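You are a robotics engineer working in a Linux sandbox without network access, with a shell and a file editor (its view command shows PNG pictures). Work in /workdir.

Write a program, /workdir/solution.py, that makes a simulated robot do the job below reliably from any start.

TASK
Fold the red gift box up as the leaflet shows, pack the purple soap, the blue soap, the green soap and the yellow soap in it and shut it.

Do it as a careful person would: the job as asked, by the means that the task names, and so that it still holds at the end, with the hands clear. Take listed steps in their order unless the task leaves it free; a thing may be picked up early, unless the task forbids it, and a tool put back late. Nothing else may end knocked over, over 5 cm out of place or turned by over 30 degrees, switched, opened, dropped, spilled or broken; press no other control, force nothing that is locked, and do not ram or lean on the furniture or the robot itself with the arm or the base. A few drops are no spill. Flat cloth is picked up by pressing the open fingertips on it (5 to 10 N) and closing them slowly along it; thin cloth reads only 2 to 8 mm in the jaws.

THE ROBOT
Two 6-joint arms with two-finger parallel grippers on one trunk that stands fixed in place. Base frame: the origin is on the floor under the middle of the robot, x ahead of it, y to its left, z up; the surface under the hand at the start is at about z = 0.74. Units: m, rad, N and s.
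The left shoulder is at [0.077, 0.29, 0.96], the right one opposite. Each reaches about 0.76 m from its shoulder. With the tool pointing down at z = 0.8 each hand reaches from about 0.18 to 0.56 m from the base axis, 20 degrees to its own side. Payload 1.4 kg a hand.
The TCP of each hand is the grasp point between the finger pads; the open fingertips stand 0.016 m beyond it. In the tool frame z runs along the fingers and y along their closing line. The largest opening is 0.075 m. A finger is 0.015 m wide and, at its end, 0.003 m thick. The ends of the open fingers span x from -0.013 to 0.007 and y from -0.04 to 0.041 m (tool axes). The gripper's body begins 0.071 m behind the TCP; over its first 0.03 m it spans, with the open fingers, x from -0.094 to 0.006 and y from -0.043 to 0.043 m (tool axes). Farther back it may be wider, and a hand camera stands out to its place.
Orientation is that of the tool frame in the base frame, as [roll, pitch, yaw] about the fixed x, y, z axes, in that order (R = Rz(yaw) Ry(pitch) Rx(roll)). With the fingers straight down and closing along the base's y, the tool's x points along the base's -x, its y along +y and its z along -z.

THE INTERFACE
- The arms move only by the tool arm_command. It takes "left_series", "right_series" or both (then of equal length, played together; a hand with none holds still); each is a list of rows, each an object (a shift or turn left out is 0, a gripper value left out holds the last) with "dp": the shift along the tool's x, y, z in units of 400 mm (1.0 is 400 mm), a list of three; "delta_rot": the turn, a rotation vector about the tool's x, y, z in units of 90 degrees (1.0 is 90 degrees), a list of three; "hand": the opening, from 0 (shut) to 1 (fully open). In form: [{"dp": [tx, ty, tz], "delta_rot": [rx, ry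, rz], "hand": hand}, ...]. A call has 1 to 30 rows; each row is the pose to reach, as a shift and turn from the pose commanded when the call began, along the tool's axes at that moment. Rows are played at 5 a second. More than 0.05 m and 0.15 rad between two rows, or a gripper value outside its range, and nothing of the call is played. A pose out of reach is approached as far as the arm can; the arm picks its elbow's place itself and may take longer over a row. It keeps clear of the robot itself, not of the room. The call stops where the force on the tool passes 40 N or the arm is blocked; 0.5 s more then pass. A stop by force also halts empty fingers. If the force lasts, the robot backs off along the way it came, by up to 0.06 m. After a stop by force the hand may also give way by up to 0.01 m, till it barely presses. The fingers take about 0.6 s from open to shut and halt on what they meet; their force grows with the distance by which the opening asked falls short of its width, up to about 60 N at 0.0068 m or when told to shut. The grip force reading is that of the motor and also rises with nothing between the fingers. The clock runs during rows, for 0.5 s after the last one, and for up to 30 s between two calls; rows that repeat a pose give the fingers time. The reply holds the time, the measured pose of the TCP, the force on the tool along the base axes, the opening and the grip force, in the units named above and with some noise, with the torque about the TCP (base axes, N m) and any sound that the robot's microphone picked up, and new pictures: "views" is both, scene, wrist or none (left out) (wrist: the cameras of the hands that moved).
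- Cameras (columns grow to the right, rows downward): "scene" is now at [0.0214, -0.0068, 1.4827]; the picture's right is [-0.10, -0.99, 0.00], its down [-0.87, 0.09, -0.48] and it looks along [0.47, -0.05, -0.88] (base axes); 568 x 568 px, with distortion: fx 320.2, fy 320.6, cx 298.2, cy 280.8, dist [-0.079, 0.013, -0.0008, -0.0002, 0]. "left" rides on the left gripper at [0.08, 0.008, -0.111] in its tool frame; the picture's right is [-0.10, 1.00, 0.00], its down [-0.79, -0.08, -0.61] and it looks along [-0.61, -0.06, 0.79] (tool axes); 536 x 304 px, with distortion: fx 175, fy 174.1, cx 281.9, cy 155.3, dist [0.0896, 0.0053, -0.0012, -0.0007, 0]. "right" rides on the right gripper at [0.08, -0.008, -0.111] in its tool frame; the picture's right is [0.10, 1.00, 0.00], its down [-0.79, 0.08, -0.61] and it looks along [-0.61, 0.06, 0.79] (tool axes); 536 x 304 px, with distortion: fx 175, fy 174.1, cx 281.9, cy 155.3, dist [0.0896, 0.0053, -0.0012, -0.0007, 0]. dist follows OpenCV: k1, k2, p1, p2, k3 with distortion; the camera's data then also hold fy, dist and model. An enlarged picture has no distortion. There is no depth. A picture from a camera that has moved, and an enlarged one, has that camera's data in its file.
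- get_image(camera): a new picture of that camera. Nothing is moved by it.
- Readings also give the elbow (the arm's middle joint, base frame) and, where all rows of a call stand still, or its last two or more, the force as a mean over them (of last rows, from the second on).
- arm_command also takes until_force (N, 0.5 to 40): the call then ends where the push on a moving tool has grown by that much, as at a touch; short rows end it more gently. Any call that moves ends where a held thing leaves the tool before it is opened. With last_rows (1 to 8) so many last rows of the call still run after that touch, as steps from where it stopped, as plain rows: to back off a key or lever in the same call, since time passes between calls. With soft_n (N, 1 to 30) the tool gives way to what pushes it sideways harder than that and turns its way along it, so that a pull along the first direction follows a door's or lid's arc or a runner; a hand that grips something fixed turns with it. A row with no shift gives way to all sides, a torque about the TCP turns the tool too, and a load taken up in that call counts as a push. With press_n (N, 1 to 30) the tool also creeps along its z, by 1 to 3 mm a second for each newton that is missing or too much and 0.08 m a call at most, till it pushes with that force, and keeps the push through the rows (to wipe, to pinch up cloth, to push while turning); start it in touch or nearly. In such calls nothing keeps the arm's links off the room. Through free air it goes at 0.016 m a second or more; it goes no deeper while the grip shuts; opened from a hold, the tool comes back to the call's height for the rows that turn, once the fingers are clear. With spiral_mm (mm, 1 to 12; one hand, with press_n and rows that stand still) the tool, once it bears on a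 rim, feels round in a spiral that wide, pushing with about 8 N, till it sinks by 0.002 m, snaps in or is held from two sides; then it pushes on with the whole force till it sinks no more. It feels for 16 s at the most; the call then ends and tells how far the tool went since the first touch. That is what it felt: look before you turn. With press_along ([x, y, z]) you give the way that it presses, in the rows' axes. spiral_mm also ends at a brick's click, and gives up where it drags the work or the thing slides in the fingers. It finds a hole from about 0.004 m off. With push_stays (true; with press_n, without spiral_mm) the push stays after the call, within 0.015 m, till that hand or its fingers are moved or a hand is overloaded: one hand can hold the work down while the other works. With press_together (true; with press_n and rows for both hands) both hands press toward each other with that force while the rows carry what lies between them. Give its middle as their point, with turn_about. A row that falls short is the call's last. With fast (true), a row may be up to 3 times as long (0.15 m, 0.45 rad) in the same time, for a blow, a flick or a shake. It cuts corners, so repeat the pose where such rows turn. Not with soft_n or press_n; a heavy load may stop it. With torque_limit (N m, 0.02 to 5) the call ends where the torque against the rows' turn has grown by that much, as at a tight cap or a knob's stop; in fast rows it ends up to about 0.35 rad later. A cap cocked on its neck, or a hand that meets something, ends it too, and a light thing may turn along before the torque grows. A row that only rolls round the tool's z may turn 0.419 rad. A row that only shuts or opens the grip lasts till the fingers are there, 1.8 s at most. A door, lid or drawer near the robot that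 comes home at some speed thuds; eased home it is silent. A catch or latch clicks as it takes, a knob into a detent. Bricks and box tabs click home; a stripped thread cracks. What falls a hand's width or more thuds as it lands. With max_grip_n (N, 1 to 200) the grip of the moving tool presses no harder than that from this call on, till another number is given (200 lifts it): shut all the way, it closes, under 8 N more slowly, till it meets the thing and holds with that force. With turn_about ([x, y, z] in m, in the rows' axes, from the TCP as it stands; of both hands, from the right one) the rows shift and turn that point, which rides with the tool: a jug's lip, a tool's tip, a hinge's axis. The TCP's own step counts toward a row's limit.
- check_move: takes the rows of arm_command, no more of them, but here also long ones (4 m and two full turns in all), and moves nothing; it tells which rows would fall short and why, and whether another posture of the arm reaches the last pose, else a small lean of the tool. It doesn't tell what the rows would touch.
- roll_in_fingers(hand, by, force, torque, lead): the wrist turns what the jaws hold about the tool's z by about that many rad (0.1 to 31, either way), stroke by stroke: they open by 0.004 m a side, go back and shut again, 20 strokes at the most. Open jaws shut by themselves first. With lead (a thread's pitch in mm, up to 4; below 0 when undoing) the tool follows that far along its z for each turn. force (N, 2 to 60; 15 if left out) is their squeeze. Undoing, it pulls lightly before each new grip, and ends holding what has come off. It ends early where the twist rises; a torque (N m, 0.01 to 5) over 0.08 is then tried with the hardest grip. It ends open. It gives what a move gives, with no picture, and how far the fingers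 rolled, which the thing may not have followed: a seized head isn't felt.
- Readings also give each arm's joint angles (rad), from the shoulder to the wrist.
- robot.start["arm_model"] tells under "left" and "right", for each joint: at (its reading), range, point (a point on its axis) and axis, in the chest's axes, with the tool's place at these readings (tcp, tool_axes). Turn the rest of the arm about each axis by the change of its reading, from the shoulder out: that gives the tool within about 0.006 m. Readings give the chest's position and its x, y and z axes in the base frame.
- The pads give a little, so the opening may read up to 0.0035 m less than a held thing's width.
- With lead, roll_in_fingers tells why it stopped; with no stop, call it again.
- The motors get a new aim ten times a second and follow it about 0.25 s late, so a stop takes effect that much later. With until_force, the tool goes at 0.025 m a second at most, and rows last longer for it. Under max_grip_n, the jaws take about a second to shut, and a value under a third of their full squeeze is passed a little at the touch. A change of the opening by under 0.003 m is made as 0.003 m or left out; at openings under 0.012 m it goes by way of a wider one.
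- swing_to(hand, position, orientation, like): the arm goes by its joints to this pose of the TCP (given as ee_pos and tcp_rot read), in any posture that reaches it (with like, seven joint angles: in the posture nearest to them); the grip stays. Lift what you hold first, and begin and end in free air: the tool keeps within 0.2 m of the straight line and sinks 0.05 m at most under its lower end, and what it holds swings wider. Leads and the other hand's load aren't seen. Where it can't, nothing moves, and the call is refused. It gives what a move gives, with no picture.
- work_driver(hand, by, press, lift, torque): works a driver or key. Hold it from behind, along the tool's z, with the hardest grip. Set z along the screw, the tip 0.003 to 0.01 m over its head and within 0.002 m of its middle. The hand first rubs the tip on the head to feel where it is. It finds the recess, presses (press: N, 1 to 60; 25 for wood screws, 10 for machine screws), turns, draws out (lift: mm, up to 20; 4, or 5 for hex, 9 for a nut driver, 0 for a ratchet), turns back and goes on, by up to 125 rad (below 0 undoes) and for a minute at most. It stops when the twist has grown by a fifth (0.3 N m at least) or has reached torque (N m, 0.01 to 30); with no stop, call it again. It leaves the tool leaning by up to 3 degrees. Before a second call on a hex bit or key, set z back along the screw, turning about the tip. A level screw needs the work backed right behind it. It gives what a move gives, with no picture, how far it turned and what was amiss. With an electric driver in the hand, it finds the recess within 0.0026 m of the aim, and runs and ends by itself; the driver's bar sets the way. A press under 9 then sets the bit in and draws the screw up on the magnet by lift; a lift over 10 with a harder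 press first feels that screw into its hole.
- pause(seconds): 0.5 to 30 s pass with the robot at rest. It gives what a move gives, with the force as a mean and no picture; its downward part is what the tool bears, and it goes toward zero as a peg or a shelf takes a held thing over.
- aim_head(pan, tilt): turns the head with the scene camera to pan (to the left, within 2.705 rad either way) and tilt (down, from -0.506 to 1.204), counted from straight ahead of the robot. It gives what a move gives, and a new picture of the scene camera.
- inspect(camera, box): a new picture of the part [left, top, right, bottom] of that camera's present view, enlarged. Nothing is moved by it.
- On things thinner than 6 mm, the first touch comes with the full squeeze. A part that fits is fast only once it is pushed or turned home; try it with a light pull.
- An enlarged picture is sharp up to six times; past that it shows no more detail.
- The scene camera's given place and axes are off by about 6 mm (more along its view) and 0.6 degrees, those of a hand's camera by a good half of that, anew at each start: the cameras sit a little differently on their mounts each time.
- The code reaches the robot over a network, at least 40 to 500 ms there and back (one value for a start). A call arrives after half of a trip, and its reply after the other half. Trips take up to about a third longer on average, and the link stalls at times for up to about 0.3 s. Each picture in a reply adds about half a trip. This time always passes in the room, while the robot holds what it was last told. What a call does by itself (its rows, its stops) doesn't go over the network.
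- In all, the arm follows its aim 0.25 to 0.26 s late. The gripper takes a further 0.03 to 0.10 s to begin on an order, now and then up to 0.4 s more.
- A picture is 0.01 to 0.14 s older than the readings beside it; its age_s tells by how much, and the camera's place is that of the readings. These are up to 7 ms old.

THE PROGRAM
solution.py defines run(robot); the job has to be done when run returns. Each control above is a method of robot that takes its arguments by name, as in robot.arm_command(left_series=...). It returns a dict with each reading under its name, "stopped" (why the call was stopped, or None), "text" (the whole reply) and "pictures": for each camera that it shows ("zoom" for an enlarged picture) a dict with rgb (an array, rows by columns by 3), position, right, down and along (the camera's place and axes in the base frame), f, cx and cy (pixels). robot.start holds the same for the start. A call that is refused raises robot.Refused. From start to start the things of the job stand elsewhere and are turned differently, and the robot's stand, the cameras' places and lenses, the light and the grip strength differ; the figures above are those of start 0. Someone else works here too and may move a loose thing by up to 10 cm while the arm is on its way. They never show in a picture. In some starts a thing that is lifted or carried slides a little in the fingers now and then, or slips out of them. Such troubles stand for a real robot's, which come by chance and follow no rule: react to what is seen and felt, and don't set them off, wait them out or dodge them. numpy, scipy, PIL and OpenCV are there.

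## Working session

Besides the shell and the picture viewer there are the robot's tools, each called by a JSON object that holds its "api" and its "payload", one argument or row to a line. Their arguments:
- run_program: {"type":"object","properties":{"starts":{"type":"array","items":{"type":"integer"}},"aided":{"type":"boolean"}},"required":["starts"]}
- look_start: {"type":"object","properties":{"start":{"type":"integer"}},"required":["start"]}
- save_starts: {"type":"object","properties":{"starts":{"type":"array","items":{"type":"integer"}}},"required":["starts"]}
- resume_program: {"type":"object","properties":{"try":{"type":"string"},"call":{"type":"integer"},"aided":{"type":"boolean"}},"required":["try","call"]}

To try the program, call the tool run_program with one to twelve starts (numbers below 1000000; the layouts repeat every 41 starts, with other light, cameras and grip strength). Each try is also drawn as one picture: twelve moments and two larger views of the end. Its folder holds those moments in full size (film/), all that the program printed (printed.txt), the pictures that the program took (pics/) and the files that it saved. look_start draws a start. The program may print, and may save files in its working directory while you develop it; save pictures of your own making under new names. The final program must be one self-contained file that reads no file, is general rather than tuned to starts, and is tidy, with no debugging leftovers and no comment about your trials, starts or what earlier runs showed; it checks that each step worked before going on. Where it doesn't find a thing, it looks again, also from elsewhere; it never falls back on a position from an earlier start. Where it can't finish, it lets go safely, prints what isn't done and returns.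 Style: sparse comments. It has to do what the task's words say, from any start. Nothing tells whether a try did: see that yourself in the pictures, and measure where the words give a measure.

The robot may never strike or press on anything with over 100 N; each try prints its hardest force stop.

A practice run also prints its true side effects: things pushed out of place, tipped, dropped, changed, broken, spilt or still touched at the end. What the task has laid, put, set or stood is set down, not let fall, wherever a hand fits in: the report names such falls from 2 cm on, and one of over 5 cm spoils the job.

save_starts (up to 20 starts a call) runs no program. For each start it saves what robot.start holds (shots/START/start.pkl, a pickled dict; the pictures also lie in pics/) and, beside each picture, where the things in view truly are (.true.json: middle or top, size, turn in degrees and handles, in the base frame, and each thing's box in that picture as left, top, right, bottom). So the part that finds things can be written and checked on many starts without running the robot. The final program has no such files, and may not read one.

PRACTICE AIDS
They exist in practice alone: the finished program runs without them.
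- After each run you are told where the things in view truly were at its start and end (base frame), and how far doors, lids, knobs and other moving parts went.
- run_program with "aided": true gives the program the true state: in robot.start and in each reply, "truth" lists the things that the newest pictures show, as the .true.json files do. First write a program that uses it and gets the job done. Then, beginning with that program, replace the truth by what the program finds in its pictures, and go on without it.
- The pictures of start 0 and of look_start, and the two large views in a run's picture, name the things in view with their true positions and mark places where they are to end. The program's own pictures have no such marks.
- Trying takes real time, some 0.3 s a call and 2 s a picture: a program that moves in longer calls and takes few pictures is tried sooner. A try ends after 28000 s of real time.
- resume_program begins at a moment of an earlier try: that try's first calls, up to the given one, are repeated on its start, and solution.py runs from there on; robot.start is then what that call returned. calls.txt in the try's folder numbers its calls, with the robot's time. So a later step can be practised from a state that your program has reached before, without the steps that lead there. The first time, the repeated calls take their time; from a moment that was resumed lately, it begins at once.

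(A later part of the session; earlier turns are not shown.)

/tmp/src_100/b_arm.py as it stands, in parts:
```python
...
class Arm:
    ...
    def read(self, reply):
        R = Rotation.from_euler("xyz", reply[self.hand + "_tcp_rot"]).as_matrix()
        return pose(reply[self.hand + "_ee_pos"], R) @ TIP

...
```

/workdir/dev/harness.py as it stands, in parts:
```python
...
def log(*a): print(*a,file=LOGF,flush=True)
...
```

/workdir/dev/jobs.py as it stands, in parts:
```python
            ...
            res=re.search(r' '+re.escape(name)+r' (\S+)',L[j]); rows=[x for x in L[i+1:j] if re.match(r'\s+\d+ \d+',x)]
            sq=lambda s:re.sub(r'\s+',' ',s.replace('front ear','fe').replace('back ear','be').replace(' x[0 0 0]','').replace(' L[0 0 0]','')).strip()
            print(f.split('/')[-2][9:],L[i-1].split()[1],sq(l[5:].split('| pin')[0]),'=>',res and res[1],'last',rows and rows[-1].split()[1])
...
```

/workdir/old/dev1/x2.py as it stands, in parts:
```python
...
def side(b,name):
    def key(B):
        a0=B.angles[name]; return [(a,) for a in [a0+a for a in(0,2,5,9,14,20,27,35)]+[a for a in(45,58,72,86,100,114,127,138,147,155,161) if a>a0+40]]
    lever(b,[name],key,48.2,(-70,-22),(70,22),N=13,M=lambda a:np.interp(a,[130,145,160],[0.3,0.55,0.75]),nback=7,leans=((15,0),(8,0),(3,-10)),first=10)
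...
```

```bash
cd /workdir; for s in 149 154; do echo == $s; awk '/job wing/{p=1} p' runs/100_start$s/log.txt | grep -v "^CK\|^  box\|^##" | sed 's/ x\[0 0 0\]//; s/ L\[[-0-9 ]*\]//; s/  */ /g' | cut -c1-120 | head -34; done
```

```text
== 149
 job wing+ left z [-0.04 0.5 -0.87] x [-0. -0.9 -0.5] p [ 98. 252.] | pin [-45. 233.] [ 0.17 -0.4 -0.9 ] from 0
 282 4 0 w58 g0 e[-6 6 5] F[4 -5 2] t-2 | e[-4 10 -4] F[-2 0 3] t0
 283 4 0 w58 g0 e[-4 4 1] F[-1 3 3] t-7 | e[-4 10 -4] F[-1 1 2] t-0
 284 4 0 w58 g0 e[-3 4 2] F[-2 5 0] t-8 | e[-4 10 -4] F[-1 0 2] t-0
 285 4 0 w58 g0 e[-2 4 2] F[-2 5 0] t-9 | e[-4 10 -4] F[-1 0 3] t-0
 286 6 table 0 w58 g0 e[-2 5 8] F[-1 -1 16] t-11 | e[-4 10 -4] F[0 0 3] t-0
 287 8 table 0 w58 g0 e[-1 4 0] F[-1 1 18] t-11 | e[-5 11 -4] F[-3 0 12] t-1
 288 9 0 w58 g1 e[3 2 -1] F[3 2 8] t-11 | e[-5 10 -4] F[-2 1 16] t-1
 289 13 press 0 w59 g3 e[-5 2 -1] F[6 0 14] t-11 | e[-4 9 -4] F[-3 2 18] t-1
 290 14 press 0 w59 g2 e[-4 0 -3] F[5 -2 26] t-11 | e[-4 9 -4] F[-3 3 17] t-1
 291 24 press 0 w48 g6 e[1 0 -4] F[8 -1 26] t-11 | e[-4 9 -4] F[-3 2 17] t-1
 292 28 press 12 w47 g6 e[1 0 -4] F[10 0 14] t-10 | e[-4 9 -4] F[-3 2 17] t-1
 294 31 27 true 0 d [0. 1.] w46 g0 e[-4 -1 -5] F[8 -1 11] t-10 | e[-4 9 -4] F[-3 1 19] t-2
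 295 37 7 w50 g0 e[9 -11 -3] F[0 0 1] t-10 | e[-5 10 -4] F[0 0 18] t-2
 296 37 7 w50 g0 e[0 -1 -1] F[3 -5 0] t-8 | e[-5 10 -4] F[0 1 18] t-2
 297 39 table 7 w50 g0 e[1 -5 -2] F[0 1 10] t-7 | e[-5 10 -4] F[1 1 17] t-2
 299 49 held 28 true 0 d [1. 1.] w50 g0 e[-34 2 9] F[-1 0 -1] t-7 | e[-5 10 -4] F[-3 1 16] t-2
 job wing+ left z [-0.04 0.5 -0.87] x [-0. -0.9 -0.5] p [ 98. 252.] | pin [-45. 273.] [ 0.09 -0.66 -0.75] from 0
 309 4 0 w58 g0 e[-4 4 1] F[1 -7 6] t-10 | e[-7 10 -5] F[-2 1 5] t-1
 310 4 0 w58 g0 e[-3 5 2] F[-1 3 5] t-11 | e[-7 9 -5] F[-3 1 4] t-1
 311 4 0 w58 g0 e[-2 6 3] F[-2 5 2] t-12 | e[-7 9 -5] F[-3 2 5] t-1
 312 4 0 w58 g0 e[-3 6 3] F[-1 3 5] t-14 | e[-7 9 -5] F[-2 1 5] t-1
 job wing+ left z [-0.04 0.5 -0.87] x [-0. -0.9 -0.5] p [ 98. 252.] | pin [ 3. 273.] [ 0.44 -0.38 -0.81] from 0
 322 4 0 w58 g0 e[-9 3 1] F[2 -4 3] t-8 | e[-7 7 -4] F[4 0 7] t-4
 323 4 0 w57 g0 e[-7 4 2] F[-4 3 4] t-9 | e[-7 7 -4] F[2 0 6] t-4
 324 4 0 w57 g0 e[-6 5 3] F[-3 3 4] t-10 | e[-7 7 -4] F[2 0 6] t-4
 325 4 0 w57 g0 e[-6 5 3] F[-5 3 5] t-12 | e[-7 7 -4] F[2 0 6] t-4
 job wing+ left z [-0.04 0.5 -0.87] x [-0. -0.9 -0.5] p [ 98. 252.] | pin [-31. 265.] [ 0.21 -0.6 -0.77] from 0
 335 4 0 w58 g0 e[-6 6 1] F[-1 1 6] t-10 | e[-6 6 -4] F[2 0 6] t-5
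 336 4 0 w58 g0 e[-4 8 2] F[-3 4 3] t-11 | e[-6 6 -4] F[1 0 6] t-5
 337 4 0 w58 g0 e[-4 8 3] F[-1 5 2] t-13 | e[-6 6 -4] F[2 0 7] t-5
 338 4 0 w58 g0 e[-4 8 3] F[-3 4 4] t-15 | e[-6 6 -4] F[2 -1 6] t-5
 job wing+ left z [-0.04 0.34 -0.94] x [-0. -0.9 -0.3] p [ 98. 208.] | pin [-39. 227.] [ 0.04 -0.52 -0.85] from 0
 348 4 0 w58 g0 e[-4 8 0] F[2 -5 4] t-9 | e[-3 7 -3] F[3 1 8] t-4
== 154
 job wing+ left z [-0.04 0.17 -0.98] x [0. 1. 0.2] p [ 98. 208.] | pin [-20. 233.] [ 0.19 -0.38 -0.91] from 0
 346 4 0 w58 g0 e[-9 4 0] F[3 0 1] t-5 | e[-3 2 0] F[1 1 9] t-0
 347 4 0 w58 g0 e[-4 1 -1] F[-2 1 -1] t-6 | e[-3 2 0] F[0 1 8] t-0
 348 4 0 w58 g0 e[0 0 -1] F[-2 1 -1] t-5 | e[-3 2 0] F[0 1 8] t-0
 349 6 table 0 w58 g0 e[2 -2 2] F[2 -2 9] t-4 | e[-3 2 0] F[0 1 8] t-0
 350 8 table 0 w57 g0 e[1 -1 0] F[-1 1 18] t-4 | e[-3 2 0] F[0 0 17] t-0
 351 9 0 w58 g2 e[1 -4 -1] F[7 -2 7] t-4 | e[-2 2 0] F[-2 0 22] t-0
 352 13 press 0 w58 g4 e[2 -5 -1] F[12 -2 11] t-4 | e[-1 3 -1] F[-5 0 20] t-0
 353 14 press 0 w58 g2 e[0 -4 0] F[4 -1 24] t-4 | e[-1 3 -1] F[-5 0 19] t-0
 354 24 press 0 w47 g6 e[6 -4 -1] F[6 -1 23] t-4 | e[-2 3 -1] F[-4 -1 19] t-0
 355 28 press 12 w47 g5 e[7 -5 -2] F[13 -1 14] t-4 | e[-2 3 -1] F[-4 0 19] t-0
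 357 31 27 true 0 d [ 2. -1.] w45 g0 e[-3 -4 -3] F[10 -2 10] t-4 | e[-2 3 -1] F[-5 1 19] t-0
 358 37 7 w50 g0 e[1 -1 0] F[2 -1 2] t-4 | e[-3 2 0] F[-1 0 18] t-0
 359 39 table 7 w50 g0 e[3 -3 -1] F[2 -2 10] t-5 | e[-3 2 0] F[-1 1 18] t-0
 361 49 held 28 true 0 d [ 0. -1.] w50 g0 e[-52 4 22] F[1 0 -2] t-5 | e[-3 2 0] F[-4 1 21] t-0
 soap yellow 171,594,-101 moved 1 err [-0. -7. 0.] 1 []
 job wing+ left z [-0.04 0.34 -0.94] x [-0. -0.9 -0.3] p [ 98. 208.] | pin [-31. 200.] [ 0.44 -0.44 -0.78] from 1
 371 4 1 w58 g1 e[-9 3 2] F[3 0 2] t-5 | e[-4 2 -2] F[4 2 9] t-1
 372 4 1 w58 g0 e[-9 4 2] F[-1 0 1] t-6 | e[-4 2 -1] F[2 2 7] t-1
 373 4 1 w58 g0 e[-5 2 1] F[-4 3 1] t-8 | e[-4 2 -1] F[2 1 7] t-1
 374 4 1 w58 g0 e[-4 2 1] F[0 1 1] t-8 | e[-3 2 -1] F[1 1 7] t-1
 375 6 table 1 w58 g0 e[-4 3 6] F[0 0 21] t-9 | e[-4 2 -1] F[1 1 7] t-1
 376 8 table 1 w58 g0 e[-3 4 0] F[0 0 19] t-9 | e[-3 2 -1] F[-2 -1 15] t-1
 377 9 1 w59 g1 e[4 0 -1] F[7 0 7] t-9 | e[-3 1 -1] F[1 1 20] t-1
 378 13 press 1 w59 g2 e[0 -1 -1] F[10 -1 13] t-9 | e[-2 0 -1] F[-5 -1 20] t-1
 379 14 press 1 w58 g1 e[-2 0 -1] F[4 0 28] t-9 | e[-2 0 -1] F[-4 0 19] t-1
 380 24 press 1 w48 g2 e[4 -1 -2] F[7 0 25] t-8 | e[-2 0 -1] F[-5 0 20] t-1
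 381 28 press 12 w48 g1 e[5 -1 -5] F[8 0 12] t-8 | e[-2 0 -1] F[-4 1 20] t-1
 383 31 27 true 0 d [ 2. -1.] w46 g0 e[6 -2 -6] F[11 -1 12] t-9 | e[-2 0 -1] F[-4 0 19] t-1
 384 37 7 w50 g0 e[11 -1 -4] F[1 0 1] t-9 | e[-2 1 0] F[1 2 19] t-1
 385 37 7 w50 g0 e[0 0 1] F[0 0 1] t-6 | e[-2 1 0] F[1 1 18] t-1
 386 39 table 7 w50 g0 e[10 -4 -6] F[1 0 1] t-6 | e[-2 1 0] F[0 1 17] t-1
 388 49 held 28 true 0 d [ 2. -1.] w50 g0 e[-45 5 25] F[-2 0 -2] t-6 | e[-2 0 -1] F[-3 1 20] t-1
 soap yellow 171,595,-100 moved 0 err [ 0. -7. 0.] 1 []
```

```bash
cd /workdir; cat > dev/prise_stats.py <<'EOF'
import re,sys,glob
for f in sorted(sum([glob.glob(f'/workdir/runs/{r}*/log.txt') for r in sys.argv[1:]],[])):
    L=open(f).read().split('\n'); pos=''
    for i,l in enumerate(L):
        m=re.match(r'  box \d+ (\S+)',l)
        if m: pos=m[1]
        m=re.match(r'  job (side.|wing.|flap) (\w+) z \[(.*?)\] x \[(.*?)\].* from ([0-5])$',l)
        if not m: continue
        seg=[]
        for x in L[i+1:]:
            if x.startswith('  box'): break
            seg.append(re.sub(' +',' ',x))
        g=lambda row:[x for x in seg if re.match(r' \d+ %d '%row,x)]
        def ef(x): return re.search(r'e\[(.*?)\]',x)[1].replace(' ',',')+' F'+re.search(r'F\[(.*?)\]',x)[1].replace(' ',',')
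        r24=g(24); t=[re.search(r'true (\S+)',x) for x in g(31)]; t=[x[1] for x in t if x]
        print(f.split('start')[1][:3],m[1][0]+m[1][-1],m[2][0],pos.ljust(11),'z'+','.join('%.1f'%float(v) for v in m[3].split()[:2]),'x'+'%.0f'%float(m[4].split()[m[1]!='flap']),
              'n%d'%len(g(4)),*(['6:'+re.search(r'e\[(.*?)\]',g(6)[0])[1].split()[2],'t'+re.search(r' t(-?\d+)',g(6)[0])[1],'14:'+ef(g(14)[0]),re.search(r'w\d+ g\d+',r24[0])[0]] if r24 else []),'=>',*t)
EOF
python dev/prise_stats.py 100 | awk '$2 ~ /^w/ || $NF<12' | cut -c1-100 | head -70
```

```text
143 w+ l 152,400,0   z-0.0,0.2 x1 n1 6:0 t-1 14:3,-3,0 F6,-2,27 w58 g15 => 27
143 w- r 154,400,-0  z0.1,0.0 x1 n1 6:-2 t-1 14:2,0,-1 F-8,-4,24 w58 g15 => 26
144 w+ l 246,16,-45  z-0.0,0.2 x1 n1 6:2 t-4 14:0,-3,0 F9,-1,25 w56 g16 => 26
144 w- r 246,16,-45  z0.0,0.2 x1 n1 6:2 t-4 14:1,-1,0 F-7,0,22 w55 g15 => 25
146 w+ l 171,447,0   z-0.0,0.5 x1 n1 6:-3 t1 14:1,-1,0 F5,-4,23 w55 g14 => 3
146 w- r 120,403,11  z0.0,0.2 x1 n1 6:1 t-2 14:2,-1,-1 F-8,0,26 w58 g15 => 27
147 w+ l 180,360,-1  z-0.0,0.5 x1 n1 6:-3 t-3 14:3,-2,0 F4,-3,25 w59 g14 => 27
147 w- r 183,358,-1  z0.1,0.0 x1 n1 6:3 t-1 14:3,0,0 F-6,0,26 w58 g15 => 27
149 w+ l 173,21,-1   z-0.0,0.5 x-1 n4 6:8 t-11 14:-4,0,-3 F5,-2,26 w48 g6 => 0
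149 w+ l 173,21,-1   z-0.0,0.5 x-1 n4 =>
149 w+ l 172,20,-1   z-0.0,0.5 x-1 n4 =>
149 w+ l 173,20,-0   z-0.0,0.5 x-1 n4 =>
149 w+ l 173,20,-0   z-0.0,0.3 x-1 n4 =>
149 w+ l 173,20,-0   z-0.0,0.5 x-1 n4 6:8 t-15 14:-3,2,-4 F4,-1,26 w48 g10 => 0
149 w+ l 173,20,-0   z-0.0,0.3 x-1 n3 6:6 t-5 14:-5,0,0 F5,0,25 w47 g6 => 0
149 w+ r 176,21,-1   z-0.0,-0.2 x-1 n2 =>
149 w+ r 177,19,-1   z-0.0,-0.3 x1 n0 =>
150 w+ l 170,407,0   z-0.0,0.5 x1 n1 6:-3 t-0 14:-2,-2,1 F5,-2,24 w56 g15 => 2
150 w- r 174,406,0   z0.1,0.0 x1 n1 6:0 t-2 14:2,1,-1 F-8,-2,29 w58 g14 => 25
153 s+ l 144,271,7   z-0.0,0.5 x-1 n1 6:-2 t-1 14:9,-5,5 F14,-2,32 w66 g15 => 0
153 w+ l 170,363,-10 z-0.0,0.5 x1 n1 6:-6 t-2 14:8,-1,6 F19,-8,30 w58 g16 => 0
153 w+ l 170,363,-10 z-0.0,0.3 x1 n1 6:-2 t-2 14:0,-2,1 F4,-4,28 w54 g14 => 1
153 w+ l 171,363,-10 z-0.0,0.3 x1 n1 6:-2 t-2 14:0,-3,0 F7,-2,27 w53 g15 => 37
153 w- r 100,409,22  z0.1,0.0 x1 n1 6:2 t-4 14:2,-1,0 F-9,-2,27 w58 g14 => 26
154 w+ l 95,385,11   z-0.0,0.2 x1 n3 6:2 t-4 14:0,-4,0 F4,-1,24 w47 g6 => 0
154 w+ l 97,385,11   z-0.0,0.3 x-1 n4 6:6 t-9 14:-2,0,-1 F4,0,28 w48 g2 => 0
154 w+ l 97,385,11   z-0.0,0.2 x1 n3 6:2 t-5 14:0,-4,-1 F7,-2,22 w47 g7 => 0
154 w+ l 97,385,11   z-0.0,0.5 x1 n2 6:1 t-5 14:0,-3,-2 F5,-2,23 w53 g15 => 24
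154 w- r 101,384,11  z0.1,0.0 x1 n2 =>
154 w- r 103,384,12  z0.1,0.0 x1 n1 =>
154 w- r 104,384,12  z0.1,0.0 x1 n1 =>
154 w- r 104,384,12  z0.0,-0.2 x1 n2 =>
154 w- r 107,384,13  z0.1,0.0 x1 n1 =>
154 w- r 109,384,13  z0.0,-0.2 x1 n1 =>
154 w- r 110,383,14  z0.0,0.2 x1 n2 6:1 t-1 14:1,-1,-1 F-7,-1,24 w58 g15 => 28
155 w+ l 243,305,-35 z-0.0,-0.5 x-1 n1 6:0 t-0 14:-5,5,0 F6,1,24 w56 g14 => 25
155 w- r 248,303,-35 z0.0,0.2 x1 n1 6:1 t-2 14:1,-3,0 F-4,1,22 w54 g15 => 26
```

```bash
cd /workdir; awk '/job wing-/{p=1} p' runs/100_start154/log.txt | grep -v "^CK\|^  box\|^##\|soap" | sed 's/ x\[0 0 0\]//; s/ L\[[-0-9 ]*\]//; s/  */ /g' | cut -c1-120 | head -22; grep "^cal" runs/100_start1{49,54,53,45}/log.txt | cut -c1-250; cat src/b_arm.py | sed -n 60,153p
```

```text
 job wing- right z [ 0.05 0. -1. ] x [0. 1. 0.] p [-98. 230.] | pin [ 34. 233.] [-0.42 -0.29 -0.86] from 0
 459 4 0 w58 g0 e[-4 -1 2] F[-1 -2 0] t-0 | e[-10 5 3] F[3 1 10] t-9
 460 4 0 w58 g0 e[-1 1 -3] F[-3 -3 0] t-2 | e[-10 5 3] F[3 0 11] t-9
 461 6 table 0 w58 g0 e[1 1 1] F[1 3 4] t0 | e[-10 5 3] F[2 -1 11] t-9
 job wing- right z [ 0.05 0. -1. ] x [0. 1. 0.] p [-98. 252.] | pin [ 37. 271.] [-0.33 -0.04 -0.94] from 0
 472 4 0 w58 g0 e[-3 1 1] F[-1 0 2] t-2 | e[-10 5 4] F[0 3 13] t-9
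 473 6 table 0 w58 g0 e[-2 0 1] F[1 2 6] t-2 | e[-10 5 4] F[4 0 11] t-8
 job wing- right z [ 0.05 0. -1. ] x [0. 1. 0.] p [-98. 230.] | pin [ 22. 247.] [-0.43 0.04 -0.9 ] from 0
 484 4 0 w58 g0 e[-3 1 1] F[-2 -2 0] t-2 | e[-10 6 4] F[1 3 14] t-9
 485 6 table 0 w58 g0 e[-2 0 1] F[-1 0 7] t-2 | e[-10 6 4] F[3 3 12] t-8
 job wing- right z [ 0.04 -0.17 -0.98] x [ 0. 1. -0.2] p [-98. 230.] | pin [ 30. 232.] [-0.37 0.24 -0.9 ] from 0
 496 4 0 w58 g0 e[-4 0 1] F[1 0 1] t-1 | e[-9 5 3] F[6 -1 17] t-10
 497 4 0 w58 g0 e[1 0 -1] F[-3 -4 -1] t-2 | e[-10 5 3] F[3 0 15] t-9
 498 6 table 0 w58 g0 e[1 0 1] F[-2 -1 7] t-1 | e[-10 5 3] F[2 0 14] t-9
 job wing- right z [ 0.05 0. -1. ] x [0. 1. 0.] p [-98. 230.] | pin [ 21. 228.] [-0.42 -0.16 -0.89] from 0
 509 4 0 w58 g0 e[-3 -1 2] F[-1 0 0] t-1 | e[-10 6 3] F[0 3 13] t-10
 510 6 table 0 w58 g0 e[-2 -1 1] F[-2 -2 8] t-3 | e[-10 6 3] F[1 2 12] t-9
 job wing- right z [ 0.04 -0.17 -0.98] x [ 0. 1. -0.2] p [-98. 230.] | pin [ 43. 253.] [-0.37 -0.04 -0.93] from 0
 521 4 0 w58 g0 e[-3 -1 2] F[0 0 1] t-1 | e[-10 5 4] F[5 1 15] t-10
 522 6 table 0 w58 g0 e[-1 1 1] F[-2 -2 10] t-2 | e[-10 5 4] F[4 0 14] t-9
 job wing- right z [ 0.04 0.17 -0.98] x [-0. 1. 0.2] p [-98. 252.] | pin [ 33. 252.] [-0.35 -0.19 -0.91] from 0
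 533 4 0 w58 g0 e[-4 0 -1] F[0 0 0] t-3 | e[-9 6 4] F[1 1 15] t-10
runs/100_start149/log.txt:cal left 10 [-0.3  0.4 -0.1  1.8  3.2 -2.2] [-0.3 -7.1 -1.1] [  5.  -16.    1.5] res 1.3 0.8 1.2 2.4 2.1 1.5 1.8 3.5 3.2 4.5 mf 0.7 0.3 0.8 0.4 0.5 0.5 0.8 1.0 0.4 0.8
runs/100_start149/log.txt:cal right 9 [-0.2 -0.1 -0.2 -1.8 -0.4  0.4] [ 4.8 -3.2  2.1] [-8.5 -9.1 -1.7] res 1.3 2.2 2.4 2.0 2.3 5.2 2.4 3.9 4.1 mf 0.4 0.3 1.2 0.7 0.7 0.7 1.4 2.2 0.5 0.5
runs/100_start154/log.txt:cal left 9 [-0.1  0.7 -0.2  2.9  1.  -0.1] [ 1.7 -0.6  0.6] [-4.7 -1.7  0.2] res 3.3 1.9 2.4 2.0 1.9 2.3 2.1 4.1 4.6 mf 0.8 0.3 0.3 1.1 1.3 1.8 0.8 1.5 2.2 1.1
runs/100_start154/log.txt:cal right 9 [-0.4  0.1 -0.  -0.  -0.6 -1. ] [ 3.9 -1.3 -4.2] [-12.4  -1.2   1.2] res 1.7 2.2 0.8 3.5 1.1 2.7 2.4 3.0 2.1 mf 0.7 1.0 4.7 0.4 0.4 0.5 1.5 0.4 1.6 0.3
runs/100_start153/log.txt:cal left 7 [-0.1  0.2 -0.4 -2.4  0.2  2.7] [-2.3 -5.2 -0.7] [-24.8   0.8  -0.3] res 1.7 1.6 2.6 1.8 3.2 4.9 0.6 mf 0.4 0.3 0.8 0.8 0.5 6.4 0.6 1.4 4.4 5.3
runs/100_start153/log.txt:cal right 9 [ 0.1 -0.1  0.1  1.2  0.  -1.3] [0.7 3.4 0.4] [-8.1 -3.4 -0.2] res 4.9 0.7 2.4 0.6 2.6 1.5 0.3 2.7 2.8 mf 0.8 0.6 0.8 0.8 0.4 0.9 0.8 0.9 5.0 1.4
runs/100_start145/log.txt:cal left 5 [-0.1 -0.3  0.2  0.9  0.1 -0.9] [ 1.8 -1.9 -1.3] [12.8 -5.8 -0.2] res 2.7 3.4 0.4 1.7 0.9 mf 0.2 0.9 0.9 3.5 1.4 16.5 4.2 9.0 1.3 4.2
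    bend = np.arccos(np.clip((reach ** 2 - UPPER ** 2 - FORE ** 2) / (2 * UPPER * FORE), -1, 1))
    second = np.arctan2(dot(e, out), e[..., 2]) - np.arctan2(FORE * np.sin(bend), UPPER + FORE * np.cos(bend))
    return np.stack([-s * np.arctan2(out[..., 1], out[..., 0]), second, bend + KINK, pitch - second - bend - KINK,
                     np.pi / 2 + s * np.arcsin(np.clip(dot(z, across), -1, 1)),
                     -s * np.arctan2(dot(np.cross(x0, x), z), dot(x0, x))], -1)


def leeway(q):
    """How far a posture is from the joints' limits and from full stretch, in about millimetres."""
    room = np.minimum(q - LOW - [0, 0, 0, 0, 0.2, 0], HIGH - q - [0, 0, 0, 0, 0.2, 0]).min(-1)
    reach = np.sqrt(UPPER ** 2 + FORE ** 2 + 2 * UPPER * FORE * np.cos(np.maximum(q[..., 2] - KINK, 0)))
    return np.minimum(room * 80, (UPPER + FORE - 0.0035 - reach) * 480)


def give(hand, q, load):
    """How far the soft joints yield when the fingertips exert this force and torque."""
    T, shoulder, elbow, fourth, wrist = links(hand, q)
    s = SIDE[hand]
    foot = np.array([0.06, 0.3 * s, 0.96])
    across = np.cross(UP, unit(shoulder - foot))
    axes = -s * UP, across, across, across, s * np.cross(unit(wrist - fourth), across), -s * T[..., :3, 2]
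    return np.stack([dot(axis, np.cross(T[..., :3, 3] - point, load[..., :3]) + load[..., 3:])
                     for axis, point in zip(axes, (foot, shoulder, elbow, fourth, wrist, wrist))], -1) / STIFFNESS


def hand_spheres(T, opening):
    sideways = np.r_[np.ones(len(FINGER)), -np.ones(len(FINGER)), np.zeros(len(PALM))][:, None] * EY
    P = np.r_[FINGER[:, :3], FINGER[:, :3] * [1, -1, 1], PALM[:, :3]]
    P = P + sideways * np.asarray(opening)[..., None, None] / 2
    return P @ np.swapaxes(T[..., :3, :3], -1, -2) + T[..., None, :3, 3]


def spheres(hand, q, opening):
    T, shoulder, elbow, fourth, wrist = links(hand, q)
    motor = unit(np.cross(wrist - fourth, np.cross(UP, shoulder - [0.06, 0.3 * SIDE[hand], 0])))
    arm = [wrist + 0.078 * motor, wrist + 0.04 * motor, wrist, (wrist + fourth) / 2]
    arm += [fourth + (elbow - fourth) * t for t in (0, 0.2, 0.4, 0.6, 0.8)]
    arm += [elbow + (shoulder - elbow) * t for t in (0, 0.25, 0.5, 0.75, 1)]
    return np.concatenate([hand_spheres(T, opening), np.stack(arm, -2)], -2)


class Arm:
    """Where an arm truly is for its readings; learnt from what its camera sees."""
    SPREAD = np.r_[0.02, 0.02, 0.02, 0.05, 0.04, 0.04, [0.003] * 3, [0.007] * 3, 0.008, 0.008, 0.003]

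    def __init__(self, hand, start):
        self.hand = hand
        self.errors = np.zeros(len(self.SPREAD))
        self.mount = inv(self.read(start)) @ camera_pose(start["pictures"][hand])
        self.views = []

    def read(self, reply):
        R = Rotation.from_euler("xyz", reply[self.hand + "_tcp_rot"]).as_matrix()
        return pose(reply[self.hand + "_ee_pos"], R) @ TIP

    def slack(self, q, errors):
        pitch = q[..., 1:4].sum(-1, keepdims=True)
        return errors[:6] + np.sin(pitch) * [0, 0, 0.003, 0.012, 0, 0]

    def true(self, T, errors=None):
        errors = self.errors if errors is None else errors
        q = joints(self.hand, T)
        off = T[..., :3, 3] - links(self.hand, q)[0][..., :3, 3]
        return shifted(links(self.hand, q + self.slack(q, errors))[0], errors[12:15] + off)

    def solve(self, T):
        return joints(self.hand, shifted(T, -self.errors[12:15]))

    def asked(self, q):
        return q - self.slack(q, self.errors)

    def order(self, T):
        return links(self.hand, self.asked(self.solve(T)))[0]

    def at(self, q):
        return shifted(links(self.hand, q)[0], self.errors[12:15])

    def camera(self, T, errors=None):
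        errors = self.errors if errors is None else errors
        return self.true(T, errors) @ nudged(self.mount, errors[6:12])

    def learn(self, reading, seen):
        self.views.append((reading, seen))
        readings, seen = (np.array(v) for v in zip(*self.views))
        tip = inv(self.mount)

        def misfit(errors):
            A, B = self.camera(readings, errors) @ tip, seen @ tip
            turned = rotvec(A[:, :3, :3] @ np.swapaxes(B[:, :3, :3], 1, 2))
            return np.r_[(A - B)[:, :3, 3].ravel() / 0.0013, turned.ravel() / 0.005, errors / self.SPREAD]

        self.errors = least_squares(misfit, self.errors, loss="soft_l1", f_scale=2, x_scale=self.SPREAD).x
```

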